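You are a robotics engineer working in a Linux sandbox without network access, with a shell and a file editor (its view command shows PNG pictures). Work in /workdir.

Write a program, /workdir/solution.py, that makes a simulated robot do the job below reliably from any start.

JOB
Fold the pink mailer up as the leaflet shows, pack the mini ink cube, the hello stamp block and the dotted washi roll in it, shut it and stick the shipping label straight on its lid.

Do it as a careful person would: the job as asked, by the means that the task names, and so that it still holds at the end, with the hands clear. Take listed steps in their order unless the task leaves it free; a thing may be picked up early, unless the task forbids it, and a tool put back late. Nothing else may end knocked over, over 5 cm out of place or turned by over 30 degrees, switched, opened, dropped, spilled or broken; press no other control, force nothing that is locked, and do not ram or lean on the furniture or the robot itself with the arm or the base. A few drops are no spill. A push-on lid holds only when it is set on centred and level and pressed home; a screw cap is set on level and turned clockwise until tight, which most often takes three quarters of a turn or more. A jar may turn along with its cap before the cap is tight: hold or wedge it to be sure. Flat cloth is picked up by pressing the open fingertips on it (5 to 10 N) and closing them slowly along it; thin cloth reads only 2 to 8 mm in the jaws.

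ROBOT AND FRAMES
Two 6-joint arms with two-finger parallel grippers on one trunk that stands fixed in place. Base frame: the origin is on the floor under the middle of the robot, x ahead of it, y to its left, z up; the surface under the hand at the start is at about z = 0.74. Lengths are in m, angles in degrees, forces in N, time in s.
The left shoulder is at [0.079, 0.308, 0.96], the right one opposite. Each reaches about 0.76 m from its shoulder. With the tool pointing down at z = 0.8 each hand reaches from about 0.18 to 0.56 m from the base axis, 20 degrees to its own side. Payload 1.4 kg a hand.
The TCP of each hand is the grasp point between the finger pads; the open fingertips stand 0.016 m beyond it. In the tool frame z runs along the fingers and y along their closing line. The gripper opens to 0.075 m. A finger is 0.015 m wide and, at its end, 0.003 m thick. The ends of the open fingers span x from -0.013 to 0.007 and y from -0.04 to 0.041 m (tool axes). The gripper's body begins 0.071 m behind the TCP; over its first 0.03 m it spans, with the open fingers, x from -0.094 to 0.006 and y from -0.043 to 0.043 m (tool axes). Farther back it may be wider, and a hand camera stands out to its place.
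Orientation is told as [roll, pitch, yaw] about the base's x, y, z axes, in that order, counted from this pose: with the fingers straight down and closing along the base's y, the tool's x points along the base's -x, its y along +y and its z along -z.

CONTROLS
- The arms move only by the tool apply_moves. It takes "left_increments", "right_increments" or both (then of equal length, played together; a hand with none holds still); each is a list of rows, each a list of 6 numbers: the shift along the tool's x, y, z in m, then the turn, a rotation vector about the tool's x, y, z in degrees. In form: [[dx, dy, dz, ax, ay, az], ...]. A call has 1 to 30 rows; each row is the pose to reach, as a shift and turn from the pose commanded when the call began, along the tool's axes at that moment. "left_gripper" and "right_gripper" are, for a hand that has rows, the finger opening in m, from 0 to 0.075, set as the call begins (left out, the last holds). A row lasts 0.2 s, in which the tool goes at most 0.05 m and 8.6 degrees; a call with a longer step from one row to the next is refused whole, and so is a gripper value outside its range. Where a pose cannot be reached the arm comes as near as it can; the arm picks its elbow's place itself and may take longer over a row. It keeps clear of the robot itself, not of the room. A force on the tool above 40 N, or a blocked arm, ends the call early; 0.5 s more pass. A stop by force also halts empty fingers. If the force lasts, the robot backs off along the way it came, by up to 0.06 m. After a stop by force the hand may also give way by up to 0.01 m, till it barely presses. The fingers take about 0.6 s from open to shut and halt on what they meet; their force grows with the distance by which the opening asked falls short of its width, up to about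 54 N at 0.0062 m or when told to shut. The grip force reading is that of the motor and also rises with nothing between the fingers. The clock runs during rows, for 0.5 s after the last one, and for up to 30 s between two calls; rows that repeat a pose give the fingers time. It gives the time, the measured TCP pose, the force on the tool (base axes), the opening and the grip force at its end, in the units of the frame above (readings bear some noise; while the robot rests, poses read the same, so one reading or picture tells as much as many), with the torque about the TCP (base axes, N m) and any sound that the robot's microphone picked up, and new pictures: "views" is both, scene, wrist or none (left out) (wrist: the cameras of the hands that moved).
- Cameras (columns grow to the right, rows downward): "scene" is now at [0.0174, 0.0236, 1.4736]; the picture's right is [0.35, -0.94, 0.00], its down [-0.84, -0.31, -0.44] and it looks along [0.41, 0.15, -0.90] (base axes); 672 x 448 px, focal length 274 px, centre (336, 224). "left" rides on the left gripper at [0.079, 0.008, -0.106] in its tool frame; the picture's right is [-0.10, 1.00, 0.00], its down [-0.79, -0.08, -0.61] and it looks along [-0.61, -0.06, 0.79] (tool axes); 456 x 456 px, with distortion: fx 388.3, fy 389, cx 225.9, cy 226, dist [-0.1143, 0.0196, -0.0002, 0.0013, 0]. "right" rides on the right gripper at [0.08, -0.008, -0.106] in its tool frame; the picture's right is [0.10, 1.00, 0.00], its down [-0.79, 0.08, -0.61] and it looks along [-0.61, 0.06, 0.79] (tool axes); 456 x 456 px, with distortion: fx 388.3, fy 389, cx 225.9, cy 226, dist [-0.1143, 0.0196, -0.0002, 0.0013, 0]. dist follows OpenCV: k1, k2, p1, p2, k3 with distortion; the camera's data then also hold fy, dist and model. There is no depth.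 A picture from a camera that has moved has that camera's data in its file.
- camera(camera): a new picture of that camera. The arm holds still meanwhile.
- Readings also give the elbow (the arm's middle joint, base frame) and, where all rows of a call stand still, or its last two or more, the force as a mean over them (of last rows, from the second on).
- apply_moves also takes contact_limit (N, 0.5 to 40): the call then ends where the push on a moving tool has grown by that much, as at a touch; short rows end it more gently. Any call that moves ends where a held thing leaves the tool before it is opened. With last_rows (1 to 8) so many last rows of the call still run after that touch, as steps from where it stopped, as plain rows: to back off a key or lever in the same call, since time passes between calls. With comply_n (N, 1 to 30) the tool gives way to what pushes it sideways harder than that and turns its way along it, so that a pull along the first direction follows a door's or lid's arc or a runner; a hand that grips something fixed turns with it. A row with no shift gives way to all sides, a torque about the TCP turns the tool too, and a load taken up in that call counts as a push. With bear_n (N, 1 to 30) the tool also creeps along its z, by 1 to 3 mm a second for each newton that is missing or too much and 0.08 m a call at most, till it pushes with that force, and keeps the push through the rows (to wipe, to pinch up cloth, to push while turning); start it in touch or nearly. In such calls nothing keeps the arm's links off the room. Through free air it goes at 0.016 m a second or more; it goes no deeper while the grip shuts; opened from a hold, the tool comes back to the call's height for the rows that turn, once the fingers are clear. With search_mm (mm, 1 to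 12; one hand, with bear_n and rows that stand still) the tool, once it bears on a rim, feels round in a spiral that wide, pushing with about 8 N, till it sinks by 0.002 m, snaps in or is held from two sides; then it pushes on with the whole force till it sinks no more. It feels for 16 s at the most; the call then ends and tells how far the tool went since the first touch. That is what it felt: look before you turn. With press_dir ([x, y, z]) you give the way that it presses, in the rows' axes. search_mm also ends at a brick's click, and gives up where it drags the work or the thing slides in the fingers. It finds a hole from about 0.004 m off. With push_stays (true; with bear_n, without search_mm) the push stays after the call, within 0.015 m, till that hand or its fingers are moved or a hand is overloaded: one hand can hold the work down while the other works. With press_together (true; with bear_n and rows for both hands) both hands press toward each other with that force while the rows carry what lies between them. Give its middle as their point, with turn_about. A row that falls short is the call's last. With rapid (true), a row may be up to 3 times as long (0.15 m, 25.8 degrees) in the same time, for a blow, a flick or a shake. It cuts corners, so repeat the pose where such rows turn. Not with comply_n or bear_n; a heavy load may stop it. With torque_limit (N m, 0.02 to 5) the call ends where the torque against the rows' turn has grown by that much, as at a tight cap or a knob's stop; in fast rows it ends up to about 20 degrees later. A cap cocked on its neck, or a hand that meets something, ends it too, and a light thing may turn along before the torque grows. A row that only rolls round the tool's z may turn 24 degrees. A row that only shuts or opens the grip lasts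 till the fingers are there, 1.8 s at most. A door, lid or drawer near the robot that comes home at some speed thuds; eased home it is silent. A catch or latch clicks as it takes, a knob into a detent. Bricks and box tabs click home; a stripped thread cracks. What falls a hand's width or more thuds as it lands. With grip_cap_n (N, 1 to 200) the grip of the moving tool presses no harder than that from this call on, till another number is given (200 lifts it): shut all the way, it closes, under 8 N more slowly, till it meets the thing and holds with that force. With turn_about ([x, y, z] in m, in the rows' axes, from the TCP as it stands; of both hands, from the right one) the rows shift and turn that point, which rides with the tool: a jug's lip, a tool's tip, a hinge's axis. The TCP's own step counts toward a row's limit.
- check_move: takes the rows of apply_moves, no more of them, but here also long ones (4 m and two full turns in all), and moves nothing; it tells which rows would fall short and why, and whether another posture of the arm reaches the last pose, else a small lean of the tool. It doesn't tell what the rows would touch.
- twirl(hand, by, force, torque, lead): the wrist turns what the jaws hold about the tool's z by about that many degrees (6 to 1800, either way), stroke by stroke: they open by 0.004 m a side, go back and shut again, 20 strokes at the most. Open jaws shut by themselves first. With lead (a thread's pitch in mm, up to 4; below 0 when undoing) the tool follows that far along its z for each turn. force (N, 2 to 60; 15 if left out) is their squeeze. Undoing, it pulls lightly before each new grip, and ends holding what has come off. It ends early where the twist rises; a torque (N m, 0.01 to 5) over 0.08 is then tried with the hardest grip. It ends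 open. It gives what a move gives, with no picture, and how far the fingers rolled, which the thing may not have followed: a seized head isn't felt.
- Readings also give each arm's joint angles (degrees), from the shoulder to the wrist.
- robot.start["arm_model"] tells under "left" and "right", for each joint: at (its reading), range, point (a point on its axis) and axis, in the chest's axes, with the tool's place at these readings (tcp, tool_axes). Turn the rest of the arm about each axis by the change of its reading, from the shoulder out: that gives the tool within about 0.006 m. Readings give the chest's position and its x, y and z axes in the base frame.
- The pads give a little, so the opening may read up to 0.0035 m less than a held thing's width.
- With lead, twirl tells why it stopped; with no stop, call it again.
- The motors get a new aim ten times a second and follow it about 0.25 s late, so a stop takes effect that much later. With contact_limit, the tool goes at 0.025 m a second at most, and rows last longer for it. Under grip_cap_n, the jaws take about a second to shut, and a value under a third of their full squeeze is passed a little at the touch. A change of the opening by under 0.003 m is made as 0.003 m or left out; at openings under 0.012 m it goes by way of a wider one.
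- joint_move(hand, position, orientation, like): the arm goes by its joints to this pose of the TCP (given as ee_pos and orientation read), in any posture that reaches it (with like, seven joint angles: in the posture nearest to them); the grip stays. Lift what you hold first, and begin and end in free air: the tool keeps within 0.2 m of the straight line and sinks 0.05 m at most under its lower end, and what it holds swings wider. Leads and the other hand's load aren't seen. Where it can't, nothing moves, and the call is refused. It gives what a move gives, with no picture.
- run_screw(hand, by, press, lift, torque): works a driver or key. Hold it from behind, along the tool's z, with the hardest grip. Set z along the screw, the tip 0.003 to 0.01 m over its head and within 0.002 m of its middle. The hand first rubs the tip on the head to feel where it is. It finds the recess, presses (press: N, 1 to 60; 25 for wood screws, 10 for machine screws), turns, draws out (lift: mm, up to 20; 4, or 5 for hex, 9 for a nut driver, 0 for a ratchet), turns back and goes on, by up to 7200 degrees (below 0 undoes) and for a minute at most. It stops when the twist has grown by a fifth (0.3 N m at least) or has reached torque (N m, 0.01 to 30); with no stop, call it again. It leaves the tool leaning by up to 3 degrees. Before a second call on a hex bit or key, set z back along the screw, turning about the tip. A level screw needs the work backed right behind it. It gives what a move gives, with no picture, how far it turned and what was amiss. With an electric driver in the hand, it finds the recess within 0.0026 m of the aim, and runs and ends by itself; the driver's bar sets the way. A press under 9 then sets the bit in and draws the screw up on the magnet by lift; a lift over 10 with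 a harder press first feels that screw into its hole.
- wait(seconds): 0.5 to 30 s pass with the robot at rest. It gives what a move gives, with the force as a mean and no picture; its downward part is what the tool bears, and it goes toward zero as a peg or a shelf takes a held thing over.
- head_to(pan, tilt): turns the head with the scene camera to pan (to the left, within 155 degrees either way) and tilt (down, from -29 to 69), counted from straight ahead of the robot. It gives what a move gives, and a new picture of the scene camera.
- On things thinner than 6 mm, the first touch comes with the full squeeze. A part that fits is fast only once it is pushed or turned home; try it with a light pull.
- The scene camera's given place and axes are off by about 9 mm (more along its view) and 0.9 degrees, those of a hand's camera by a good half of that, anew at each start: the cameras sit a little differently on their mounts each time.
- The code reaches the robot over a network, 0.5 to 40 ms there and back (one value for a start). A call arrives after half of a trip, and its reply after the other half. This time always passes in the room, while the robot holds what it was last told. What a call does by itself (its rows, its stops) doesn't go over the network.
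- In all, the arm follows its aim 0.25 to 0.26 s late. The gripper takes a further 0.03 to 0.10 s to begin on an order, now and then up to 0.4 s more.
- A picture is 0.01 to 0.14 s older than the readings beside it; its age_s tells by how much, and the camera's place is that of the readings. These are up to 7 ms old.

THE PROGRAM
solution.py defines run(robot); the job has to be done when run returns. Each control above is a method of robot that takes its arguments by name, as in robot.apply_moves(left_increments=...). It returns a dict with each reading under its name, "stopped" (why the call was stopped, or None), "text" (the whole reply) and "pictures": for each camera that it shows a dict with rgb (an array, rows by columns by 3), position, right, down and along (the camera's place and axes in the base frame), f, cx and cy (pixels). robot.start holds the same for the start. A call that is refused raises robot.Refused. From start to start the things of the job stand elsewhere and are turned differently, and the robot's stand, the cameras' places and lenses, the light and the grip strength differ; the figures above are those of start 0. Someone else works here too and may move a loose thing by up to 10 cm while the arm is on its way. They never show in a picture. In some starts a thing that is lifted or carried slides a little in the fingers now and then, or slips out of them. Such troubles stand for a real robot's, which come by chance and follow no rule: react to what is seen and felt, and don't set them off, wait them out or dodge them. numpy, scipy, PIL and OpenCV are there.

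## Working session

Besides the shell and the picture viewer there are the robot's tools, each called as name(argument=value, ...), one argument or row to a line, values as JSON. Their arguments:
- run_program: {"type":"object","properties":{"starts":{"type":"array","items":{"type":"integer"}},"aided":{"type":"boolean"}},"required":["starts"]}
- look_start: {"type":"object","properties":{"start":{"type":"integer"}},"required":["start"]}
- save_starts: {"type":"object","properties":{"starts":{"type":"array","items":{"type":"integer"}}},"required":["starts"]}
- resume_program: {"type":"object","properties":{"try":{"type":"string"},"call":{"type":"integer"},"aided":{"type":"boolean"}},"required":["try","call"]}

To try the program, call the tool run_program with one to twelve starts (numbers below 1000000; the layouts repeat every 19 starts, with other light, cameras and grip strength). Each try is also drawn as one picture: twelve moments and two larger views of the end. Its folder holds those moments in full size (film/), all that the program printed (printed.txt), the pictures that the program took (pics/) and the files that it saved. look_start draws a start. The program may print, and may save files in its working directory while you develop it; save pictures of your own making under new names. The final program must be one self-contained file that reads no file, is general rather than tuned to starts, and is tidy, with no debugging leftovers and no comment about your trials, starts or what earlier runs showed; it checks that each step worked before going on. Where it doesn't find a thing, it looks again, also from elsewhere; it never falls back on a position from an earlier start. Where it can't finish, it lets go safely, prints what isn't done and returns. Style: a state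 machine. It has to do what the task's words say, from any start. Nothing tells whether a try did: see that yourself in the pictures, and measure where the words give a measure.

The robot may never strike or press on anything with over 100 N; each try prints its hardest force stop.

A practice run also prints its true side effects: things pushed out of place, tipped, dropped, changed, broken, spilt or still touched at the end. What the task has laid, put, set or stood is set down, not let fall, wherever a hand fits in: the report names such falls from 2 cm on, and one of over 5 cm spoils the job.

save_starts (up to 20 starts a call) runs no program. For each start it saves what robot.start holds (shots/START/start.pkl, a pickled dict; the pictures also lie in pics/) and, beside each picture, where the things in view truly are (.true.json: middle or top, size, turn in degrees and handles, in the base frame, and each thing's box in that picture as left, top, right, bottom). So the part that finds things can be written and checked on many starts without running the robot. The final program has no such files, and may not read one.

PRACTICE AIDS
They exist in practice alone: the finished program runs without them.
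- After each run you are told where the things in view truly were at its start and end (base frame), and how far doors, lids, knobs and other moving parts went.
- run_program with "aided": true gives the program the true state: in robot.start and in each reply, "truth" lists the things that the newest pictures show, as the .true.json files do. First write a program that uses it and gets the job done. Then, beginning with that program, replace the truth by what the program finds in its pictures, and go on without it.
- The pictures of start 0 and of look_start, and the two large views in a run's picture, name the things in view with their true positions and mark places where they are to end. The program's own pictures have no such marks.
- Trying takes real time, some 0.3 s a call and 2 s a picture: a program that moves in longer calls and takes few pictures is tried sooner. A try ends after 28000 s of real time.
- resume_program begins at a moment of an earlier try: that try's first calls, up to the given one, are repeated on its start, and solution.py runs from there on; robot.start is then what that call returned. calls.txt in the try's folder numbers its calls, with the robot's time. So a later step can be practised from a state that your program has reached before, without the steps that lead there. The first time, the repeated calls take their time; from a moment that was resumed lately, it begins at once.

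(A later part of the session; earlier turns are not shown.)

```bash
cd /workdir && W=160 G="drag" dev/lg 100.169 92 210 | head -50; for s in 187 152 160 164; do echo $s; W=160 G="drag" dev/lg 100.$s 50 130 | head -7; done
```

```text
[93] travel l[-2 53 28] e[-1.6 1.6 0.3] F[0 -0 -0] g60.0/0 W2/2 front:0
[96] drag l[-1 53 9] e[-1.4 1.9 -0.3] F[0 -0 0] g60.0/0 W1/3 
[99] drag l[0 53 5] e[0 1.8 -0.2] F[0 -0 -2] g60.0/0 W7/3 lo:0
[100] drag l[-0 53 3] e[-0.4 18.9 -0.9] F[-1 -3 -4] g60.3/1 W7/2 
[101] drag l[-1 53 4] e[-0.5 9.5 0.2] F[-1 -2 -5] g60.0/0 W4/2 
[102] drag l[11 77 6] e[-19.1 19.4 2.2] F[3 -2 -3] g60.0/0 W9/2 lid:0 :T356,68,44
[105] drag l[4 75 30] e[-0.1 0.4 -0.9] F[0 -0 1] g60.0/0 W2/3 
[111] travel l[-1 53 27] e[-1 1.7 -1.2] F[0 0 1] g60.0/0 W2/1 front:0
[114] drag l[-1 53 8] e[-0.7 1.4 -1.1] F[0 0 1] g60.0/0 W2/1 
[118] drag l[0 55 5] e[0 3.5 -0.2] F[-0 -1 -2] g60.0/0 W5/1 back:0
[119] drag l[-1 54 3] e[-0.5 19.9 -1 ] F[-1 -4 -4] g60.3/1 W8/2 
[120] drag l[-1 54 4] e[-0.6 10.9 0.1] F[-1 -2 -5] g60.0/0 W8/2 
[121] drag l[4 72 6] e[-19.4 19.1 2.1] F[3 -2 -3] g60.0/0 W7/1 back:0 :T357,71,43
[124] drag l[-1 72 30] e[0.1 0.2 -0.8] F[0 -0 0] g60.0/0 W2/2 
[134] travel l[-0 53 27] e[-0.2 1.8 -0.7] F[0 -0 0] g60.0/0 W1/2 front:0
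[137] drag l[-0 52 8] e[-0.4 1.3 -0.8] F[0 0 0] g60.0/0 W3/2 
[141] drag l[1 53 5] e[0.8 1.7 -0.6] F[-0 -0 -2] g60.0/0 W4/2 
[142] drag l[-0 53 3] e[-0.2 18.8 -0.8] F[-1 -3 -5] g60.3/1 W8/2 
[143] drag l[0 53 4] e[0.2 9.5 -0.1] F[-1 -2 -4] g60.0/0 W6/2 lo:0
[144] drag l[-2 67 6] e[-20.8 17.5 2.1] F[3 -1 -3] g60.0/0 W9/1 back:0 lid:0 :T358,73,42
[147] drag l[-3 67 31] e[2.3 -0.4 0.2] F[-0 0 -0] g60.0/0 W4/1 
[153] travel l[-0 53 27] e[-0 2.1 -1.5] F[0 0 1] g60.0/0 W3/3 front:0
[156] drag l[-1 54 8] e[-0.7 2.7 -1.2] F[0 -0 1] g60.0/0 W3/2 
[160] drag l[-2 55 5] e[-2.4 3.4 -0.2] F[0 -0 -2] g60.0/0 W5/1 
[161] drag l[-2 54 3] e[-2.5 20.3 -1.3] F[-0 -3 -4] g60.3/1 W9/3 
[162] drag l[-2 54 4] e[-2.4 10.9 0 ] F[-0 -2 -4] g60.0/0 W6/1 
[163] drag l[-5 66 5] e[-20.9 18 1.5] F[3 -1 -3] g60.0/0 W9/2 back:0 :T359,75,41
[166] drag l[-7 66 30] e[1.8 -0.7 -0.6] F[-0 0 0] g60.0/0 W1/1 ro:0
[172] travel l[-0 54 27] e[-0.4 2.4 -1.4] F[0 -0 1] g60.0/0 W1/3 front:0
[175] drag l[-1 54 8] e[-0.9 2.5 -0.8] F[0 -0 0] g60.0/0 W2/3 
[179] drag l[0 52 5] e[0.1 1.3 -0.3] F[-0 -0 -2] g60.0/0 W5/2 back:0
[180] drag l[-1 52 3] e[-0.9 18 -0.9] F[-1 -3 -4] g60.3/2 W8/4 
[181] drag l[-0 52 4] e[-0.5 8.6 -0 ] F[-1 -1 -4] g60.0/0 W7/4 
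[182] drag l[-8 65 6] e[-20.7 17.7 2 ] F[3 -1 -3] g60.0/0 W9/3 :T359,76,41
[185] drag l[-9 65 30] e[0.6 -0.3 -0.4] F[-0 0 0] g60.0/0 W1/3 ro:0
[191] travel l[-2 53 27] e[-1.6 2.3 -1.4] F[0 0 1] g60.0/0 W3/2 front:0
[194] drag l[-1 52 9] e[-0.6 1.3 -0.5] F[0 0 0] g60.0/0 W2/3 
[198] drag l[0 54 5] e[0 2.8 -0.6] F[0 -0 -2] g60.0/0 W4/3 
[199] drag l[-1 53 3] e[-0.8 19.3 -1.1] F[-1 -3 -4] g60.3/1 W8/3 
[200] drag l[-1 53 4] e[-0.8 10.1 0.1] F[-1 -2 -5] g60.0/0 W6/3 
[201] drag l[-9 64 6] e[-20.8 17.9 1.9] F[3 -1 -3] g60.0/0 W7/3 lo:0 :T359,75,40
[204] drag l[-8 65 30] e[0.9 -0.6 -0.6] F[-0 0 0] g60.0/0 W2/3 :T360,75,40
187
[103] travel l[1 -51 28] e[0.6 0.3 0 ] F[-0 0 -0] g59.6/0 W4/3 
[106] drag l[-1 -55 8] e[-0.5 -3.5 -1.5] F[-0 0 0] g59.6/0 W1/2 
[110] drag l[-2 -54 6] e[-1.8 -3.3 0.6] F[0 0 -2] g59.6/0 W5/3 back:0 rt:0 ri:0 rfe:0
[111] drag l[-1 -37 2] e[-0.8 -3.3 -1.7] F[0 1 -1] g59.8/1 W7/4 lid:0 lo:0 ro:0 :T442,49,-117
[112] drag l[1 -39 4] e[1.2 4 -0.3] F[-0 -1 -1] g59.6/0 W1/4 :T442,50,-117
[114] drag l[94 -61 4] e[-1 -9.2 -0.4] F[0 1 -2] g59.6/0 W7/3 :T343,42,-6
[117] drag l[11 -52 3] e[-8.3 0.8 -0.5] F[1 -0 -2] g59.6/0 W10/4 back:0 :T348,36,-1
152
[80] travel l[-2 52 26] e[-2.1 1 -1.9] F[0 0 1] g59.6/0 W1/3 
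[83] drag l[-3 51 9] e[-2.7 0.3 -0.6] F[0 0 0] g59.6/0 W2/3 
[87] drag l[-2 54 6] e[-1.7 2.4 1.1] F[0 -0 -2] g59.6/0 W4/3 back:0 lt:0 li:0 lfe:0
[88] drag l[-2 38 4] e[-2.1 3.5 -0.6] F[0 -1 -1] g59.6/1 W4/3 lid:0 lo:0 ro:0 :T350,92,5
[89] drag l[1 42 4] e[1.4 -1.1 -0.2] F[-0 0 -1] g59.6/0 W3/4 :T350,95,4
[90] drag l[3 59 5] e[0.2 -6.8 1.2] F[0 1 -2] g59.5/0 W5/3 lt:0 :T347,111,1
[93] drag l[3 52 6] e[1.2 -5.1 1.6] F[-0 1 -2] g59.5/0 W2/3 back:0 :T346,117,0
160
[81] travel r[-2 -52 27] e[-2 -0.7 -1.5] F[0 -0 1] g60.0/0 W3/3 
[84] drag r[-1 -52 9] e[-1.3 -0.9 -0.1] F[0 -0 0] g60.0/0 W3/2 
[88] drag r[1 -51 6] e[0.7 0.1 0.6] F[-0 0 -2] g60.0/0 W3/5 lid:0 rfe:0 :T293,-16,0 z1 t0
[89] drag r[-1 -40 2] e[-1 -6.2 -1.8] F[-0 1 -1] g60.0/1 W3/5 :T293,-12,-1
[90] drag r[1 -43 3] e[1 -0.2 -0.6] F[-0 0 -1] g60.0/0 W3/4 :T293,-14,0
[91] drag r[30 -44 3] e[-11 -3.3 -0.7] F[1 0 -2] g60.0/0 W4/5 rt:0 ri:0 :T311,-15,5
[94] drag r[21 -45 3] e[-12.8 -4.5 -1.3] F[1 1 -2] g60.0/0 W3/7 :T325,-14,3
164
[82] travel l[-4 51 28] e[-3.8 -0.4 -0.1] F[0 0 0] g59.7/0 W2/4 
[85] drag l[0 51 10] e[0.1 -0.3 1.2] F[-0 0 -1] g59.7/0 W2/2 
[89] drag l[2 52 6] e[1.5 0.7 0.5] F[-0 0 -2] g59.7/0 W5/3 back:0 lfe:0
[90] drag l[-1 37 3] e[-0.9 2.9 -1.5] F[0 -1 -0] g59.9/0 W6/3 lid:0 :T360,139,-13
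[91] drag l[-0 40 3] e[-0.3 -2.9 -0.6] F[0 0 -1] g59.7/0 W7/3 :T360,140,-13
[92] drag l[-0 25 3] e[8.6 8.8 -0.7] F[-1 -2 -1] g59.9/1 W5/3 lt:0 li:0 :T357,126,-8
[95] drag l[-2 34 3] e[7.8 6.4 -0.9] F[-1 -1 -1] g59.9/1 W5/3 :T355,116,-1
```

```bash
cd /workdir && cat src/50_motion.py
```

```text
# ---------------------------------------------------------------------------------------------
# Moving the arms

JOINT_DRAG = vec(0.28, 0.68, 0.54, 0.36, 0.48, 0.38)  # degrees by which friction holds a joint back
JOINT_GIVE = np.degrees(1 / vec(80, 80, 80, 10, 10, 10))  # degrees per N m
ROW_TIME = 0.2


def in_steps(paths, shift, twist):
    """Splits the legs of equally long paths alike, so that no step is longer than given."""
    steps = {hand: [] for hand in paths}
    for leg in range(len(next(iter(paths.values()))) - 1):
        spans = np.array([apart(poses[leg], poses[leg + 1]) for poses in paths.values()])
        count = max(1, int(np.ceil((spans / (shift, twist)).max() - 0.05)))
        for hand, poses in paths.items():
            steps[hand] += [blend(poses[leg], poses[leg + 1], (k + 1) / count) for k in range(count)]
    return steps


def shortfall(reply):
    for length, angle in re.findall(r"short by ([\d.]+) m and ([\d.]+) degrees", reply["text"]):
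        if float(length) > 0.008 or float(angle) > 6:
            return "out of reach"
    return None


def tip_levers(hand, q):
    chain = Chain(hand, q)
    return chain.levers(chain.pose[:3, 3]) / 1000


def give_for(hand, q, push):
    """How far the joints are told to go beyond q for the sake of a push."""
    return tip_levers(hand, q) @ push * (JOINT_GIVE + JOINT_FLEX)


class Arm:
    """What one arm has been told."""

    def __init__(self, hand, reply):
        self.hand = hand
        self.goal = read_joints(reply, hand)
        self.command = read_pose(reply, hand)
        self.heading = np.zeros(6)
        self.trim = np.zeros(6)
        self.push = np.zeros(3)
        self.in_step = False

    def give(self):
        return give_for(self.hand, self.goal, self.push)


class Body:
    """Moves the fingertips along true paths, allowing for the arms' errors, friction and give."""

    def __init__(self, robot, tracker):
        self.robot, self.tracker, self.reply = robot, tracker, robot.start
        self.arms = {hand: Arm(hand, self.reply) for hand in HANDS}
        self.clicked = False

    # -- readings

    def note(self, reply):
        self.reply = reply
        self.clicked |= "click" in str(reply.get("heard"))

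    def chain(self, hand, q):
        return true_chain(hand, q, self.tracker.errors(hand), self.arms[hand].heading[0])

    def torques(self, hand):
        arm = self.arms[hand]
        return (arm.goal + arm.give() - read_joints(self.reply, hand)) / JOINT_GIVE

    def force(self, hand):
        """What the fingertips exert, told from how far the soft joints are held back."""
        levers = tip_levers(hand, self.arms[hand].goal)
        return np.linalg.solve(levers.T * JOINT_GIVE @ levers, levers.T * JOINT_GIVE @ self.torques(hand))

    def joints(self, hand):
        return read_joints(self.reply, hand) - JOINT_FLEX * self.torques(hand)

    def pose(self, hand):
        """Where the hand is."""
        return self.chain(hand, self.joints(hand)).pose

    def goal(self, hand):
        """Where the hand was last sent."""
        return true_chain(hand, self.arms[hand].goal, self.tracker.errors(hand)).pose

    def gap(self, hand):
        return 1000 * self.reply[hand + "_finger_gap"]

    def view(self, name):
        picture = self.robot.camera(camera=name)["pictures"][name]
        view = View(name, picture, {hand: self.joints(hand) for hand in HANDS},
                    {hand: self.arms[hand].heading[0] for hand in HANDS}, {hand: self.gap(hand) for hand in HANDS})
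        self.tracker.aim(view)
        return view

    def joints_for(self, hand, pose):
        """The joint readings at which the hand truly has a pose, and their room to the limits.
        Where the wrist would be just past a limit, it stays inside and the hand leans a little instead."""
        asked, errors = pose, self.tracker.errors(hand)
        for _ in range(3):
            q, room = solve_arm(hand, asked)
            asked = Chain(hand, q).pose @ inverse(true_chain(hand, q, errors).pose) @ pose
        q, room = solve_arm(hand, asked)
        wrist = np.clip(q[3:], *(JOINT_RANGE[3:] + (3, -3)).T)
        if not 0 < np.abs(wrist - q[3:]).max() < 24:
            return q, room
        q[3:] = wrist
        for _ in range(5):
            chain = true_chain(hand, q, errors)
            levers = np.radians(chain.levers(chain.pose[:3, 3])[:3])
            q[:3] += levers @ np.linalg.solve(levers.T @ levers + 0.1 * np.eye(3), (pose - chain.pose)[:3, 3])
        return solve_arm(hand, Chain(hand, q).pose)

    # -- commands

    def command_for(self, hand, q, push):
        """The pose to ask for, so that the joints come to q and the fingertips exert push."""
        arm = self.arms[hand]
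        heading = np.clip(arm.heading + (q - arm.goal) / 0.06, -1, 1)
        arm.trim *= (1 - np.abs(heading - arm.heading) / 2) * np.exp(-np.abs(q - arm.goal) / 3)
        arm.goal, arm.heading, arm.push = q, heading, push
        lead = JOINT_DRAG * heading + arm.trim + arm.give()
        lead[0] += JOINT_PLAY[0] * heading[0]
        return Chain(hand, q + lead).pose

    def send(self, commands, grips=None, **options):
        """Plays lists of commanded poses, one a row. Card that slides in the fingers only interrupts them, and so does
        one jolt to a hand that holds the mailer down, as from card that snaps into place."""
        to_tcp = frame(-TIP_BEYOND_TCP * EZ)
        holding = [hand for hand, arm in self.arms.items() if hand not in commands and norm(arm.push) > 10]
        excuses = 6 * ["left the tool"] + [f"({hand} hand): the force" for hand in holding]
        while len(next(iter(commands.values()))):
            commands = in_steps({hand: [self.arms[hand].command] + poses for hand, poses in commands.items()}, 46, 8)
            arguments = dict(options)
            for hand, poses in commands.items():
                back = inverse(self.arms[hand].command @ to_tcp)
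                steps = [back @ pose @ to_tcp for pose in poses[:30]]
                arguments[hand + "_increments"] = [[*(step[:3, 3] / 1000).tolist(), *rotvec_of(step[:3, :3]).tolist()]
                                                   for step in steps]
                if hand in (grips or {}):
                    arguments[hand + "_gripper"] = float(np.clip(grips[hand], 0, OPEN)) / 1000
            try:
                self.note(self.robot.apply_moves(**arguments))
                problem = self.reply["stopped"] or shortfall(self.reply)
            except self.robot.Refused as refusal:
                problem = str(refusal)
            excuse = problem and next((words for words in excuses if words in problem), None)
            if excuse:
                excuses.remove(excuse)
                done = int(re.search(r"row (\d+)", problem + " row 1").group(1)) - 1
                for hand, arm in self.arms.items():
                    commands.setdefault(hand, [arm.command] * len(poses))
                    arm.command = read_pose(self.reply, hand)
            elif problem:
                for hand in HANDS if self.reply["stopped"] else commands:
                    self.arms[hand] = Arm(hand, self.reply)
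                raise Trouble(f"a move was cut short ({problem})")
            else:
                done = 30
                for hand, poses in commands.items():
                    self.arms[hand].command = poses[:30][-1]
            commands = {hand: poses[done:] for hand, poses in commands.items()}

    def play(self, joint_paths, pushes=None, grips=None, **options):
        """Plays joint paths together; a hand's push changes evenly to its new value."""
        count = max(len(path) for path in joint_paths.values())
        commands = {}
        for hand, path in joint_paths.items():
            path = list(path) + [path[-1]] * (count - len(path))
            push = np.asarray((pushes or {}).get(hand, np.zeros(3)), float)
            if push.ndim == 1:
                old = self.arms[hand].push
                push = [old + (push - old) * min(1.0, (k + 1) / min(count, 2)) for k in range(count)]
            commands[hand] = [self.command_for(hand, q, push[min(k, len(push) - 1)]) for k, q in enumerate(path)]
        self.send(commands, grips, **options)

    def follow(self, paths, speed=60.0, pushes=None, grips=None, **options):
        """Leads the hands straight through their lists of poses, in step with each other."""
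        legs = max(len(path) for path in paths.values())
        stops = {hand: [self.goal(hand)] + list(path) + [path[-1]] * (legs - len(path)) for hand, path in paths.items()}
        joint_paths = {hand: [] for hand in paths}
        for hand, poses in in_steps(stops, speed * ROW_TIME, min(6.0, speed / 8)).items():
            for pose in poses:
                q, room = self.joints_for(hand, pose)
                if room < 1:
                    raise Trouble(f"the {hand} hand cannot reach {pose[:3, 3].round()}")
                joint_paths[hand].append(q)
        self.play(joint_paths, pushes, grips, **options)

    def move(self, hand, *poses, speed=60.0, push=(0, 0, 0), gap=None, **options):
        self.follow({hand: poses}, speed, {hand: push}, None if gap is None else {hand: gap}, **options)

    def grip(self, hand, gap, **options):
        """Sets the fingers' opening and waits for them."""
        self.send({hand: [self.arms[hand].command] * 2}, {hand: gap}, **options)

    def settle(self, *hands, within=0.7, tries=3):
        """Trims the command until the free hands are where they were sent."""
        for _ in range(tries):
            astray = [hand for hand in hands if apart(self.pose(hand), self.goal(hand))[0] > within]
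            for hand in astray:
                arm = self.arms[hand]
                miss = arm.goal - read_joints(self.reply, hand)
                miss[0] += JOINT_PLAY[0] * arm.heading[0]
                turned_back = (miss * arm.heading < 0) & (np.abs(miss) > 0.08)
                arm.trim = np.where(turned_back, 0, arm.trim + miss)
                arm.heading = np.where(turned_back, np.sign(miss), arm.heading)
            if astray:
                self.play({hand: [self.arms[hand].goal] for hand in astray})

    def get_in_step(self, hand):
        """Makes the commanded pose known again by naming it outright. Needs free air."""
        pose = read_pose(self.reply, hand)
        position = (place(pose, -TIP_BEYOND_TCP * EZ) + MAT_HEIGHT * EZ) / 1000
        try:
            self.note(self.robot.joint_move(hand=hand, position=position.tolist(), like=self.reply[hand + "_joint angles"],
                                            orientation=list(self.reply[hand + "_orientation"])))
        except self.robot.Refused:
            return
        self.arms[hand] = Arm(hand, self.reply)
        self.arms[hand].command, self.arms[hand].in_step = pose, True

    def swing(self, targets, grips=None, speed=130.0):
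        """Takes free hands to poses by turning their joints evenly."""
        ends, count = {}, 1
        for hand, pose in targets.items():
            if not self.arms[hand].in_step:
                self.get_in_step(hand)
            ends[hand], room = self.joints_for(hand, pose)
            if room < 1:
                raise Trouble(f"the {hand} hand cannot reach {pose[:3, 3].round()}")
            poses = [Chain(hand, q).pose for q in np.linspace(self.arms[hand].goal, ends[hand], 9)]
            spans = np.array([apart(a, b) for a, b in zip(poses, poses[1:])])
            count = max(count, int(np.ceil(8 * (spans / (speed * ROW_TIME, 6.5)).max())))
        shares = np.r_[np.arange(1, count), count - 0.4, count - 0.1, count] / count
        self.play({hand: self.arms[hand].goal + np.outer(shares, q - self.arms[hand].goal) for hand, q in ends.items()},
                  grips=grips)
```

```bash
cd /workdir && cat src/55_hand.py
```

```text
# ---------------------------------------------------------------------------------------------
# Keeping clear of the room

FEEDER = ((-16, 106), (-60, 60), (0, 74))  # in the label's frame
LEAFLET_FOOT, LEAFLET_SLOPE = 235.0, 0.535  # it leans back behind the mat
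BOOTH_WALLS = 578.0  # to either side of the mat's middle


class Room:
    """Where things are, and whether an arm can go among them."""

    def __init__(self, body):
        self.body, self.tracker = body, body.tracker
        self.mat = None
        self.load = None  # the hand that holds an item, the item, and the pose in which it was taken
        self.label = Thing("shipping label", "white", (75, 50, 75), 180, ground=["black"])
        self.items = [Item("washi roll", "purple", (41, 41, 17), 15, (23, 6), 45),
                      Item("ink cube", "teal", (42, 42, 18), 90, (-20, 28), 26),
                      Item("stamp block", "tan", (52, 34, 19), 180, (-15, -33), 28)]
        self.fixed, self.parked = None, {}

    def find_mat(self):
        view = self.body.view("scene")
        self.mat = find_mat(view, self.tracker.evidence(view, "green"))
        self.furnish()
        return view

    def furnish(self):
        """Takes note of the walls, the leaflet and whatever else stands behind the mat, and of the label's feeder."""
        leaflet = [(LEAFLET_FOOT + LEAFLET_SLOPE * (z + 9) + x, y, z) for x, y, z in lattice((0, 2), (-215, 215), (0, 258))]
        walls = [lattice((-700, 460), side * (BOOTH_WALLS + vec(0, 1)), (0, 520)) for side in (1, -1)]
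        lumps = [place(self.mat, lump) for lump in (leaflet, lattice((280, 282), (-520, 520), (0, 110)), *walls)]
        if self.label.pose is not None:
            lumps.append(place(self.label.pose, lattice(*FEEDER)))
        self.fixed = skin(lumps + [lattice(*BASE_PLATE)], 16)
        for hand in HANDS:
            poses = [stance((270, y * SIDE[hand], 200), 180) for y in range(450, 200, -15)]
            self.parked[hand] = next((pose for pose in poses if self.allows(
                hand, [pose, shifted(pose, 20 * SIDE[hand] * EY)], OPEN, self.fixed, 25)), poses[-1])

    def other_arm(self, hand):
        other = OTHER[hand]
        return skin(arm_lumps(other, self.body.chain(other, self.body.joints(other)), self.body.gap(other)), 20)

    def obstacles(self, hand, but=None):
        """Points on everything except one thing and the hand's own arm."""
        things = [thing.points() for thing in (*self.items, self.label) if thing.pose is not None and thing is not but]
        return np.vstack([self.fixed, card_points(self.tracker.panels()), self.other_arm(hand), *things])

    def room_at(self, hand, joints, gap, points, enough=-np.inf):
        """The least clearance from the points and the mat over a list of joint angles, as far as it is enough."""
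        least, corners = np.inf, hand_shape(hand, round(gap))[2]
        for q in joints:
            chain = self.body.chain(hand, q)
            least = min(least, clearance(hand, chain, gap, points), place(chain.pose, corners)[:, 2].min() + 3)
            if least < enough:
                break
        return least

    def allows(self, hand, poses, gap, points, margin=5.0):
        """Whether the hand reaches the poses and keeps a margin from the points there."""
        if min(solve_arm(hand, pose)[1] for pose in poses) < 0:
            return False
        joints, spare = zip(*(self.body.joints_for(hand, pose) for pose in poses))
        return min(spare) > 4 and self.room_at(hand, joints, gap, points, margin) >= margin

    def travel(self, hand, pose, gap):
        """Takes a free hand to a pose by the first of several ways that keeps clear of everything."""
        start, points = self.body.goal(hand), self.obstacles(hand)
        ways = [[start, pose]]
        detours = ((20, 0), (60, 0), (20, 60), (60, 60), (110, 0), (110, 70), (40, 140), (110, 140), (180, 70))
        for level, (rise, aside) in itertools.product(sorted((start[2, 3], pose[2, 3]), reverse=True), detours):
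            first, last = (shifted(end, vec(0, aside * SIDE[hand], max(level + rise - end[2, 3], 0))) for end in (start, pose))
            ways += [[start, last, pose], [start, first, pose], [start, first, last, pose]]
        ways += [[start, shifted(start, 50 * EZ), self.parked[hand], shifted(pose, vec(0, aside * SIDE[hand], 70)), pose]
                 for aside in (0, 70)]
        ends = [self.body.joints_for(hand, end)[0] for end in (start, pose)]
        wanted, best, chosen = min(14.0, self.room_at(hand, ends, gap, points)) - 2, -np.inf, None
        for way in itertools.takewhile(lambda _: best < wanted, ways):
            joints, spare = zip(*(self.body.joints_for(hand, stop) for stop in way))
            if min(spare[1:]) >= 1:
                path = np.vstack([np.linspace(a, b, int(np.abs((a - b) * (2, 2, 2, 1, 1, 0.7)).max() / 4) + 3)[1:]
                                  for a, b in zip(joints, joints[1:])])
                room = self.room_at(hand, path, gap, points, best)
                if room > best:
                    best, chosen = room, way
        require(best > min(wanted, 4) - 3, f"the {hand} hand finds no free way")
        for stop in chosen[1:]:
            self.body.swing({hand: stop}, {hand: gap})

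    def park(self, hand):
        self.travel(hand, self.parked[hand], OPEN)

    def vantage(self, hand, target, camera_side, lean, towards, distance):
        """Brings a hand's camera to look at a point, if there is room for that. Returns the picture or None."""
        rotation = stance(target, SIDE[hand] * camera_side, (lean, SIDE[hand] * towards))
        pose = rotation @ frame(-place(CAMERA_MOUNT[hand], distance * EZ))
        if not self.allows(hand, [pose], OPEN, self.obstacles(hand), 24):
            return None
        self.travel(hand, pose, OPEN)
        return self.body.view(hand)

    def sees(self, thing, view):
        if view is None or not thing.find(view, self.tracker.robot_mask(view), self.mat):
            return False
        if PANELS["floor"].covers(place(inverse(self.tracker.box), [thing.pose[:3, 3]]))[0]:
            thing.find(view, self.tracker.robot_mask(view), self.mat, CARD)
        return True

    def search(self, thing):
        """Finds a thing with the scene camera, or else by looking over the mat with the hands' cameras."""
        view = self.body.view("scene")
        if self.sees(thing, view):
            return
        for hand in HANDS:
            self.park(hand)
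        view = self.body.view("scene")
        if self.sees(thing, view):
            return
        spots = place(self.mat, lattice((-130, 10, 150), (-320, -160, 0, 160, 320), [thing.height]))
        hidden = view.read(cv2.blur(1 - view.tinted("green") - view.tinted("pink"), (45, 45)), spots)
        for spot in spots[np.argsort(-hidden)]:
            hand = "left" if spot[1] > 0 else "right"
            home = SIDE[hand] * atan2(*(SHOULDER[hand] - spot)[1::-1])
            bearings = [(home + side, -18, home + side) for side in (0, -90, 60)] + [(home, 12, home), (90, 30, -40), (90, 25, 0)]
            views = (self.vantage(hand, spot, *bearing, 270) for bearing in bearings)
            if self.sees(thing, next((view for view in views if view), None)):
                return
        raise Trouble(f"the {thing.name} is nowhere to be seen")

    def look(self, hands=HANDS, bent=None):
        """Fits the mailer to new pictures. bent gives the likely angles of the creases that were just worked."""
        tracker = self.tracker
        views = [self.body.view(name) for name in (*hands, "scene")]
        tracker.loosen(4, 2.5)
        for crease, angle in (bent or {}).items():
            tracker.expect(crease, angle, 6)
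        state, cover = tracker.state, tracker.cover
        for reach, twist in ((0, 0), (30, 20), (130, 60), (130, 180)):
            tracker.state, tracker.cover = state.copy(), cover.copy()
            if reach:
                tracker.aim(views[-1])
                tracker.find_box(views[-1], plan_of(tracker.box), reach, twist)
                if "back" not in tracker.locked:
                    tracker.find_angle(views, "back")
            for crease in bent or {}:
                tracker.find_angle(views, crease)
            if reach or tracker.misfit(views[-1]) < 0.08:
                tracker.update(views)
                if tracker.agreement() > 0.55:
                    return views
        tracker.state, tracker.cover = state, cover
        raise Trouble("the mailer does not look as expected")


class Hand:
    """A hand at work on the mailer. Poses and pushes are told in the mailer's frame as for the left hand;
    the right hand mirrors them."""

    def __init__(self, name, room):
        self.name, self.room, self.body, self.tracker = name, room, room.body, room.tracker
        self.mirror = np.diag([1.0, SIDE[name], 1.0, 1.0])
        self.holds, self.at_work = None, False

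    def axes(self):
        return (self.tracker.box @ self.mirror)[:3, :3]

    def world(self, pose):
        return self.tracker.box @ self.mirror @ pose @ self.mirror

    def local(self, pose):
        return self.mirror @ inverse(self.tracker.box) @ pose @ self.mirror

    def here(self):
        return self.local(self.body.goal(self.name))

    def miss(self):
        """By how much the fingertips are off where they were sent."""
        return (self.local(self.body.pose(self.name)) - self.here())[:3, 3]

    def gap(self):
        return self.body.gap(self.name)

    def angle(self, crease):
        return self.tracker.angles[f"{self.name} {crease}"]

    def expect(self, angles):
        for crease, angle in angles.items():
            self.tracker.expect(f"{self.name} {crease}", angle, 4)

    def roomiest(self, poses, gap, force):
        """The pose for pressing down in which the hand is clearest of its limits, the room and the other arm.
        The robot also keeps the pose that is asked for, which lies deeper, well away from its base."""
        name, other, body = self.name, OTHER[self.name], self.body
        points, base = np.vstack([self.room.fixed, self.room.other_arm(name)]), skin([lattice(*BASE_PLATE)], 16)
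        other_chain = body.chain(other, body.joints(other))

        def room(pose):
            q, spare = body.joints_for(name, self.world(pose))
            asked = Chain(name, q + give_for(name, q, -force * EZ))
            upper_arm = skin(arm_lumps(name, asked, gap)[-1:], 20)
            return min(spare, clearance(name, body.chain(name, q), gap, points), clearance(name, asked, gap, base) - 13,
                       clearance(other, other_chain, body.gap(other), upper_arm))

        return max(poses, key=room)

    def travel(self, pose, gap=0):
        self.let_go()
        self.room.travel(self.name, self.world(pose), gap)
        self.at_work = False

    def park(self):
        self.travel(self.local(self.room.parked[self.name]), OPEN)

    def approach(self, pose, gap=0):
        """Goes to a pose near the mailer and looks from there; follows if the mailer has been moved."""
        for _ in range(3):
            self.travel(pose, gap)
            self.room.look([self.name])
            if apart(self.here(), pose)[0] < 8:
                return
        raise Trouble("the mailer does not stay in its place")

    def go(self, *poses, push=(0, 0, 0), **options):
        self.at_work = True
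        self.body.move(self.name, *map(self.world, poses), push=np.array(push, float) @ self.axes().T, **options)

    def by(self, *shift, **options):
        self.go(shifted(self.here(), vec(*shift)), **options)

    def stroke(self, poses, pushes, speed=60.0, **options):
        """Goes through poses, each with its own push."""
        last, was = self.here(), self.body.arms[self.name].push @ self.axes()
        rows, forces = [], []
        for pose, push in zip(poses, np.array(pushes, float)):
            steps = in_steps({self.name: [last, pose]}, speed * ROW_TIME, 6)[self.name]
            rows += steps
            forces += list(np.linspace(was, push, len(steps) + 1)[1:])
            last, was = pose, push
        self.go(*rows, push=forces, speed=1.5 * speed, **options)

    def settle(self):
        self.body.settle(self.name)

    def pinch(self, force, **options):
        self.body.grip(self.name, 0, grip_cap_n=force, **options)

    def dwell(self, seconds):
        self.body.note(self.body.robot.wait(seconds=seconds))

    def let_go(self):
        """Ends a hold and lifts the hand off."""
        if self.holds:
            pinching, self.holds = self.holds == "pinch", None
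            self.go(self.here())
            if pinching:
                self.go(self.here(), gap=30, grip_cap_n=200)
            self.by(0, 0, 45 if pinching else 20)
            self.body.arms[self.name].in_step = False

    def back_off(self):
        """Draws the hand out from wherever a failed step has left it."""
        caught = self.at_work and not self.holds
        self.let_go()
        self.at_work, here = False, self.body.pose(self.name)
        self.body.move(self.name, here)
        if caught or norm(card_points(self.tracker.panels()) - here[:3, 3]).min() < 25:
            self.body.move(self.name, here @ frame(-48 * EZ), speed=40)
        self.body.arms[self.name].in_step = False

    def stand_by(self):
        """Waits beside the mailer, with the camera on it."""
        self.travel(stance((0, 225, 125), 90, (20, 90)), OPEN)
```

```bash
cd /workdir && cat dev/at.py | head -40; dev/py - <<'E'
import sys; sys.path.insert(0,'dev')
from lib import *
np.set_printoptions(precision=2,suppress=True)
def K(hand,pose):
    q,_=solve_arm(hand,pose)
    L=tip_levers(hand,q)
    C=L.T*np.radians(JOINT_GIVE+JOINT_FLEX)@L*1000
    return C,np.linalg.inv(C)
for name,hand,plan,slot in (("169","left",(350,44,52),1),("152","left",(350,92,5),1),("160","right",(293,-16,0),-1),("187","left",(442,49,-117),-1)):
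    box=lying(*plan)
    for tilt,cs in itertools.product((0,9,18),(180,0)):
        pose=box@in_slot(slot,cs,tilt)
        q,room=solve_arm(hand,pose)
        if room<0: continue
        C,Km=K(hand,pose)
        inward=-slot*box[:3,1]
        print(name,tilt,cs,"q",q.round(),"K.inward(box)",box[:3,:3].T@Km@inward, "K.x",box[:3,:3].T@Km@box[:3,0])
E
```

```text
"""job_at(RUN,CALL): an offline Job restored from a checkpoint"""
import lib; from lib import *; from mv import *
_p=lib._print; import dry; lib._print=_p
def job_at(run,n):
    d=rundir(run); _,ck=pickle.load(open(d+f'/c{n:04d}.pkl','rb')); F=dry.Fake()
    for m in moves(d):
        if m[0]<=n: F.q[m[2]]=m[4]
    F.start=dry.reply_for(F.q,F.g); job=Job(F); load_job(job,ck); return job
169 0 180 q [ 34.  28. 124.  23.  90.  86.] K.inward(box) [-0.05 -0.16 -0.22] K.x [0.22 0.05 0.14]
169 0 0 q [ 50.  29. 122.  24.  91. -78.] K.inward(box) [ 0.05 -0.16 -0.21] K.x [ 0.21 -0.05 -0.11]
169 9 180 q [ 29.  30. 122.  23.  80.  81.] K.inward(box) [-0.08 -0.17 -0.21] K.x [0.27 0.08 0.2 ]
169 9 0 q [ 55.  32. 119.  26. 100. -73.] K.inward(box) [ 0.08 -0.17 -0.19] K.x [ 0.24 -0.08 -0.16]
169 18 180 q [ 25.  34. 120.  25.  71.  76.] K.inward(box) [-0.11 -0.18 -0.19] K.x [0.32 0.11 0.24]
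169 18 0 q [ 59.  36. 115.  30. 109. -68.] K.inward(box) [ 0.11 -0.18 -0.17] K.x [ 0.29 -0.11 -0.19]
152 0 180 q [ 23.  34. 113.  31.  85.  28.] K.inward(box) [-0.04 -0.2  -0.11] K.x [ 0.12  0.04 -0.01]
152 9 180 q [ 21.  41. 102.  43.  81.  25.] K.inward(box) [-0.05 -0.2  -0.08] K.x [0.13 0.05 0.05]
152 18 180 q [20. 49. 91. 55. 77. 22.] K.inward(box) [-0.05 -0.2  -0.06] K.x [0.16 0.05 0.09]
160 0 180 q [ 38.  33. 114.  29.  85.  38.] K.inward(box) [-0.05  0.19 -0.14] K.x [ 0.14 -0.05  0.  ]
160 9 180 q [ 36.  40. 105.  40.  80.  35.] K.inward(box) [-0.06  0.19 -0.1 ] K.x [ 0.15 -0.06  0.06]
160 18 180 q [34. 47. 94. 51. 75. 31.] K.inward(box) [-0.06  0.2  -0.08] K.x [ 0.17 -0.06  0.09]
187 0 180 q [ 41.  41. 101.  33.  91. -76.] K.inward(box) [-0.04  0.15 -0.15] K.x [ 0.17 -0.04  0.05]
187 0 0 q [ 28.  39. 104.  31.  90.  91.] K.inward(box) [ 0.03  0.15 -0.16] K.x [ 0.19  0.03 -0.09]
187 9 180 q [ 44.  44.  97.  36. 100. -72.] K.inward(box) [-0.06  0.16 -0.14] K.x [ 0.19 -0.06  0.09]
187 9 0 q [ 24.  40. 104.  31.  81.  87.] K.inward(box) [ 0.06  0.16 -0.16] K.x [ 0.22  0.06 -0.13]
187 18 180 q [ 48.  48.  92.  41. 109. -68.] K.inward(box) [-0.07  0.17 -0.12] K.x [ 0.22 -0.07  0.11]
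187 18 0 q [ 20.  43. 102.  31.  71.  83.] K.inward(box) [ 0.08  0.17 -0.15] K.x [ 0.26  0.08 -0.16]
```

```bash
cd /workdir && ls runs | tail -40 | tr '\n' ' '; for r in $(ls runs | grep -E '^(088|092|097|100)_start[0-9]+$'); do echo -n "$r: "; grep -E '^\[[0-9]+\] drag' runs/$r/printed.txt | awk '{print $1,$3,$4,$5,$6,$7,$8,$9}' | sed -n '3,5p' | tr '\n' ' ' ; echo " n=$(grep -cE '^\[[0-9]+\] drag' runs/$r/printed.txt)"; done
```

```text
084_start120 084_start123 084_start126 085_start123 086_start123 087_start123 088_start133 088_start135 088_start136 088_start138 088_start142 088_start145 089_start135 090_start142 091_start142 092_start137 092_start140 092_start144 092_start146 092_start147 092_start148 093_start140 094_start137 095_start137 096_start137 097_start159 097_start163 097_start166 097_start167 097_start168 097_start169 097_start170 098_start168 099_start10 100_start152 100_start160 100_start162 100_start164 100_start169 100_start187 088_start133:  n=0
088_start135:  n=0
088_start136:  n=0
088_start138:  n=0
088_start142:  n=0
088_start145:  n=0
092_start137:  n=0
092_start140:  n=0
092_start144:  n=0
092_start146:  n=0
092_start147:  n=0
092_start148:  n=0
097_start159:  n=0
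097_start163:  n=0
097_start166:  n=0
097_start167:  n=0
097_start168:  n=0
097_start169:  n=0
097_start170:  n=0
100_start152:  n=0
100_start160:  n=0
100_start162:  n=0
100_start164:  n=0
100_start169:  n=0
100_start187:  n=0
```

```bash
cd /workdir && cat dev/dry.py | head -80; cat dev/lg
```

```text
"""dry.py LAYOUT.. : the program on ideal arms and ideal sight; reports tight reach / clearance"""
import lib; from lib import *; from lay import LAY
lib._print=lambda *a,**k:OUT.append('!! '+' '.join(map(str,a))); OUT=[]; LOW=[]; REC=[]
import builtins,os
def reply_for(qs,gaps):
    r={'stopped':None,'time':0}
    for h,q in qs.items():
        P=Chain(h,q).pose; r[h+'_ee_pos']=(place(P,-16*EZ)+749*EZ)/1000; r[h+'_orientation']=Rotation.from_matrix(P[:3,:3]@DOWN).as_euler('xyz',degrees=True)
        r[h+'_joint angles']=np.insert(q,2,0); r[h+'_finger_gap']=gaps[h]/1000; r[h+'_grasp_force']=7
    return r
class Fake:
    Refused=KeyError
    def __init__(s): s.q={h:solve_arm(h,stance((270,330*SIDE[h],200),180))[0] for h in HANDS}; s.g={h:75 for h in HANDS}; s.start=reply_for(s.q,s.g)
    def __getattr__(s,n): return lambda **k:reply_for(s.q,s.g)
def dry(lay,dpose=(0,0,0)):
    F=Fake(); job=Job(F); room=job.room; tr=job.tracker; L=LAY[lay]; W={}; OUT.clear()
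    lab=lying(*L['shipping label']); room.mat=lying(*L['green project mat']) if 'green project mat' in L else lab@frame((-17,315,0)); room.label.pose=lab
    for t in room.items: x,y,a=L[THINGS[t.tint]]; t.pose=lying(x,y,a-90)
    room.furnish(); tr.put_box(*L['pink mailer'],1,1)
    fx=room.fixed; m=place(inverse(room.mat),fx); plate=(fx[:,0]<153)&(fx[:,2]>54)&(np.abs(fx[:,1])<426); parts={'plate':fx[plate],'leaf':fx[(m[:,0]>232)&~plate],'feeder':fx[(m[:,0]<=232)&~plate]}
    Body.view=lambda s,n:None; Body.settle=lambda *a,**k:None; Body.get_in_step=lambda *a:None; Room.sees=lambda r,t,v:not(t is r.label and F.g[job.worker.name]<5)
    def look(s,hands=HANDS,bent=None):
        for c,a in (bent or {}).items(): tr.expect(c,a)
        return [None]*3
    Room.look=look
    def note(k,v,lim):
        key=f'{job.state}/{names()} {k}'
        if v<min(lim,W.get(key,99)): W[key]=v
    def names():
        f=sys._getframe(); o=[]
        while f:
            if f.f_globals is lib.__dict__: o.append(f.f_code.co_name)
            f=f.f_back
        o=o[::-1]; return o[2]+('>' if 'travel' in o else '')
    def play(s,paths,pushes=None,grips=None,**o):
        F.g.update(grips or {})
        for h,p in paths.items():
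            ot=OTHER[h]; P=dict(parts,hh=skin(arm_lumps(ot,s.chain(ot,F.q[ot]),F.g[ot]),16)); qs=list(p)[::-2]
            if job.state not in('make_room','pack'):
                P['item']=np.vstack([t.points() for t in room.items])
                if job.state not in('square_up','take_label'):
                    for q in qs: c=place(inverse(tr.box)@s.chain(h,q).pose,hand_shape(h,round(F.g[h]))[2]); LOW.extend(c[c[:,2]<24])
            if '>' not in names() and job.state not in('make_room','square_up','take_label') and names()not in('pick','put_aside'): REC.append((job.state+'/'+names(),h,[inverse(tr.box)@s.chain(h,q).pose for q in list(p)[::-4]],F.g[h]))
            for k,pts in P.items():
                for q in qs:
                    ch=s.chain(h,q); low=place(ch.pose,hand_shape(h,round(F.g[h]))[2][16:])[:,2].min(); ch.pose[2,3]+=500; ch.points[:,2]+=500
                    note(h[0]+'-'+k,clearance(h,ch,F.g[h],pts+500*EZ),12 if k=='plate' else 5); note(h[0]+'-mat',low,5)
            for q in qs: note(h[0]+'-room',solve_arm(h,Chain(h,q).pose)[1],3.1)
            pu=np.atleast_2d((pushes or {}).get(h,np.zeros(3))).astype(float)
            for i in range(len(p)-1,-1,-2):
                if norm(pu[min(i,len(pu)-1)])<2.5: continue
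                ch=Chain(h,p[i]+give_for(h,p[i],pu[min(i,len(pu)-1)])); note(h[0]+'-CMDplate',clearance(h,ch,F.g[h],parts['plate']),14); note(h[0]+'-CMDhh',clearance(h,ch,F.g[h],P['hh']),4)
            F.q[h]=s.arms[h].goal=p[-1]
        s.reply=reply_for(F.q,F.g)
    Body.play=play
    def grip(s,h,gap,**k):
        s.clicked=True; f=sys._getframe(1).f_locals; F.g[h]=gap or (2*f['item'].half[1] if 'item' in f else 2); s.reply=reply_for(F.q,F.g)
    Body.grip=grip
    job.state='make_room'; t0=time.time(); last=plan_of(tr.box); ip=[t.pose for t in room.items]
    while job.state and not job.failures and job.state not in os.environ.get('UNTIL','finish').split(','):
        st_=job.state; job.step()
        if norm(plan_of(tr.box)-last)>1: last=plan_of(tr.box); OUT.append(f'drag{last.round()}')
        for i,t in enumerate(room.items):
            if t.pose is not ip[i] and not is_packed(t,tr.box): ip[i]=t.pose; OUT.append(f'{t.tint}{plan_of(t.pose).round()}')
        if job.state=='stand_ear' and any(dpose): tr.put_box(*(plan_of(tr.box)+dpose),1,1)
    builtins.print(lay,re.sub(r'\. *|(?<=\[) +',' ',' '.join(OUT)).replace('!! The mailer is folded, packed, shut and labelled ','OK'),'|',', '.join(f'{k} {v:.0f}' for k,v in W.items()),'%.0fs'%(time.time()-t0),flush=True)
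    return job
if __name__=='__main__':
    for a in sys.argv[1:]: v=list(map(int,a.split(','))); dry(v[0],v[1:] or (0,0,0))
    if os.environ.get('ZONE'):
        c=np.array(LOW); builtins.print([(x,int(np.abs(c[(c[:,0]>=x)&(c[:,0]<x+30),1]).max(initial=0))) for x in range(-180,330,30)])
#!/bin/bash
# lg RUN[.START] [FROM TO] : log lines of calls FROM..TO;  without a range: troubles (S=1: all states)
r=${1%.*}; s=$([[ $1 == *.* ]] && echo start${1#*.} || echo '*')
for d in /workdir/runs/$(printf %03d $((10#$r)))_$s; do
if [ -z "$2" ]; then echo -n "${d##*start}: "; if [ -n "$S" ]; then grep -E '^(==|!!)|Error' $d/log.txt; else grep -E '^(==|!!)|Error' $d/log.txt | grep -B1 -E '^!!|Error' | grep -v '^--'; fi | sed -E 's/^== //; s/ (l|r)(eft|ight) f0/ \1/; s/ t=([0-9]+)[.0-9]*//; s/^!! [a-z_]+: /!/' | cut -c1-${W:-170} | tr '\n' ';' | cut -c1-1200; echo; [ -n "$E" ] && tail -1 $d/log.txt | cut -c1-330
else awk -v a=$2 -v b=${3:-99999} '{ if (match($0,/^\[[0-9]+\]/)) n=substr($0,2,RLENGTH-2)+0; if (n>=a && n<=b) print }' $d/log.txt | grep -E "${G:-.}" | grep -vE "${V:-settle}" | sed -E 's/^(\[[0-9]+\] )[a-z_]+\//\1/' | cut -c1-${W:-170}; fi; done; true
```

```bash
cd /workdir && cat > tmp/dragc.py <<'E'
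import sys,os; sys.path.insert(0,'dev'); os.environ['UNTIL']='stand_ear'
import lib,dry,builtins; from lib import *
def coup(hand,pose,u):
    q,_=solve_arm(hand,pose); L=tip_levers(hand,q); Km=np.linalg.inv(L.T*np.radians(JOINT_GIVE+JOINT_FLEX)@L*1000); f=Km@u; return -f[2]/(f@u)
om=Body.move
def move(s,hand,*poses,**k):
    if sys._getframe(1).f_code.co_name=='drag':
        f=sys._getframe(1).f_locals
        if k.get('speed')==10: dry.OUT.append(f"<{hand[0]} {f['hook'].args} in:{coup(hand,poses[0],f['inward']):.2f}".replace('.',','))
        if k.get('speed')==45:
            P=[p@frame((0,30*f['hook'].args[0]*(1 if f['hook'].args[1] else -1),0)) for p in poses]
            dry.OUT.append(' '.join(f"{coup(hand,p,unit((b-a)[:3,3])):.1f}".replace('.',',') for p,a,b in zip(poses,P,P[1:]))+'>')
    om(s,hand,*poses,**k)
Body.move=move
for a in sys.argv[1:]: dry.dry(int(a))
E
(dev/py tmp/dragc.py 0 1 2 3 4 5 6 7 8 9 > tmp/o1 & dev/py tmp/dragc.py 10 11 12 13 14 15 16 17 18 > tmp/o2; wait); cat tmp/o1 tmp/o2 | sed 's/|.*//' | cut -c1-260
```

```text
0 tan[ 492 371 -180 ] <l (1, 180, 0) in:0,56 -0,4> drag[354 116 0 ] 
1 teal[592 305 90 ] 
2 purple[399 353 135 ] tan[ 418 425 -180 ] <l (1, 180, 0) in:0,52 -0,5 -0,5> drag[346 84 0 ] 
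3 <l (1, 180, 9) in:0,70 -0,7 -0,6> drag[290 68 0 ] <l (1, 180, 0) in:0,72 -0,0 0,1> <l (1, 180, 0) in:0,58 0,1> drag[354 68 0 ] 
4 tan[400 379 0 ] <l (1, 180, 0) in:0,67 0,1 0,2> drag[342 100 0 ] <l (1, 180, 0) in:0,52 0,2> drag[354 100 0 ] 
5 purple[411 222 135 ] teal[491 234 0 ] <r (-1, 180, 0) in:0,73 0,3 0,3> drag[334 -20 0 ] <r (-1, 180, 0) in:0,59 0,1> drag[354 -20 0 ] 
6 purple[540 279 -15 ] <l (1, 180, 0) in:-0,38 0,1 0,1 0,0 -0,1 -0,1 -0,1 -0,2 -0,2 -0,2 -0,1 0,0 0,1 0,7> drag[346 32 0 ] 
7 teal[506 280 90 ] tan[406 282 0 ] purple[487 353 -45 ] <l (1, 180, 0) in:0,83 -0,3 -0,2> drag[302 28 -0 ] <l (1, 180, 0) in:0,68 0,0 0,1> <l (1, 180, 0) in:0,58 0,1> drag[354 28 -0 ] 
8 purple[ 516 236 -180 ] <r (-1, 180, 0) in:0,71 0,2 0,2> drag[338 -8 0 ] <r (-1, 180, 0) in:0,59 0,1> drag[354 -8 0 ] 
9 tan[ 614 270 -180 ] teal[393 362 0 ] <l (1, 180, 0) in:0,48 -0,4 -0,4> drag[354 12 0 ] 
10 purple[ 293 -463 -75 ] tan[ 228 -500 45 ] teal[ 228 -415 180 ] <r (1, 180, 0) in:-0,49 0,5 0,5 0,5 0,5 0,5 0,5 0,5 0,5 0,0 -0,0 -0,1 -0,1> drag[346 -84 -9 ] <r (-1, 180, 0) in:0,66 -0,2> drag[362 -92 -9 ] 
11 teal[395 294 45 ] tan[474 267 0 ] <l (1, 180, 0) in:0,53 -0,5 -0,5 -0,5 -0,5 -0,5> drag[346 16 -0 ] 
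12 teal[ 391 395 -180 ] purple[511 357 -30 ] <l (1, 180, 0) in:0,26 0,2 0,2> drag[354 116 -0 ] 
13 purple[392 261 75 ] <l (1, 180, 0) in:0,83 1,0 0,9> drag[294 20 0 ] <l (1, 180, 0) in:0,71 -0,0 0,1> <l (1, 180, 0) in:0,59 0,1> drag[354 20 0 ] 
14 tan[ 483 258 -180 ] teal[564 280 -90 ] <l (-1, 180, 0) in:0,25 -0,3 -0,4 -0,4 -0,4 -0,4 0,1 0,2 0,2 0,2 0,1 0,2> drag[354 0 -0 ] 
15 tan[ 410 263 -180 ] purple[489 226 -15 ] <l (-1, 180, 0) in:0,91 -0,8 -0,9 -0,9 -0,9 -0,7 -0,6 -0,5 -0,3 -0,2 -0,1 0,1 0,1 0,2 0,2 0,2 0,1 0,1> drag[346 -16 -0 ] 
16 purple[520 283 -75 ] teal[401 323 90 ] <l (-1, 180, 0) in:0,97 -1,0 -1,1 -1,1 -0,7 -0,5 -0,4 -0,2 -0,1 0,1 0,1 0,2 0,2 0,2 0,2> drag[354 44 -0 ] 
17 <l (1, 180, 0) in:1,30 -1,4 -0,9 -0,7 -0,6 -0,5 -0,3 0,7> drag[338 80 0 ] <l (1, 180, 0) in:0,55 0,1> drag[354 80 0 ] 
18 tan[589 356 0 ] purple[409 380 120 ] teal[ 489 356 -180 ] <l (1, 180, 0) in:0,25 -0,4 -0,4 -0,4 -0,5 -0,5> drag[390 104 0 ] <l (1, 180, 0) in:0,41 0,4 0,4 0,4 0,5> drag[398 28 0 ] 
```

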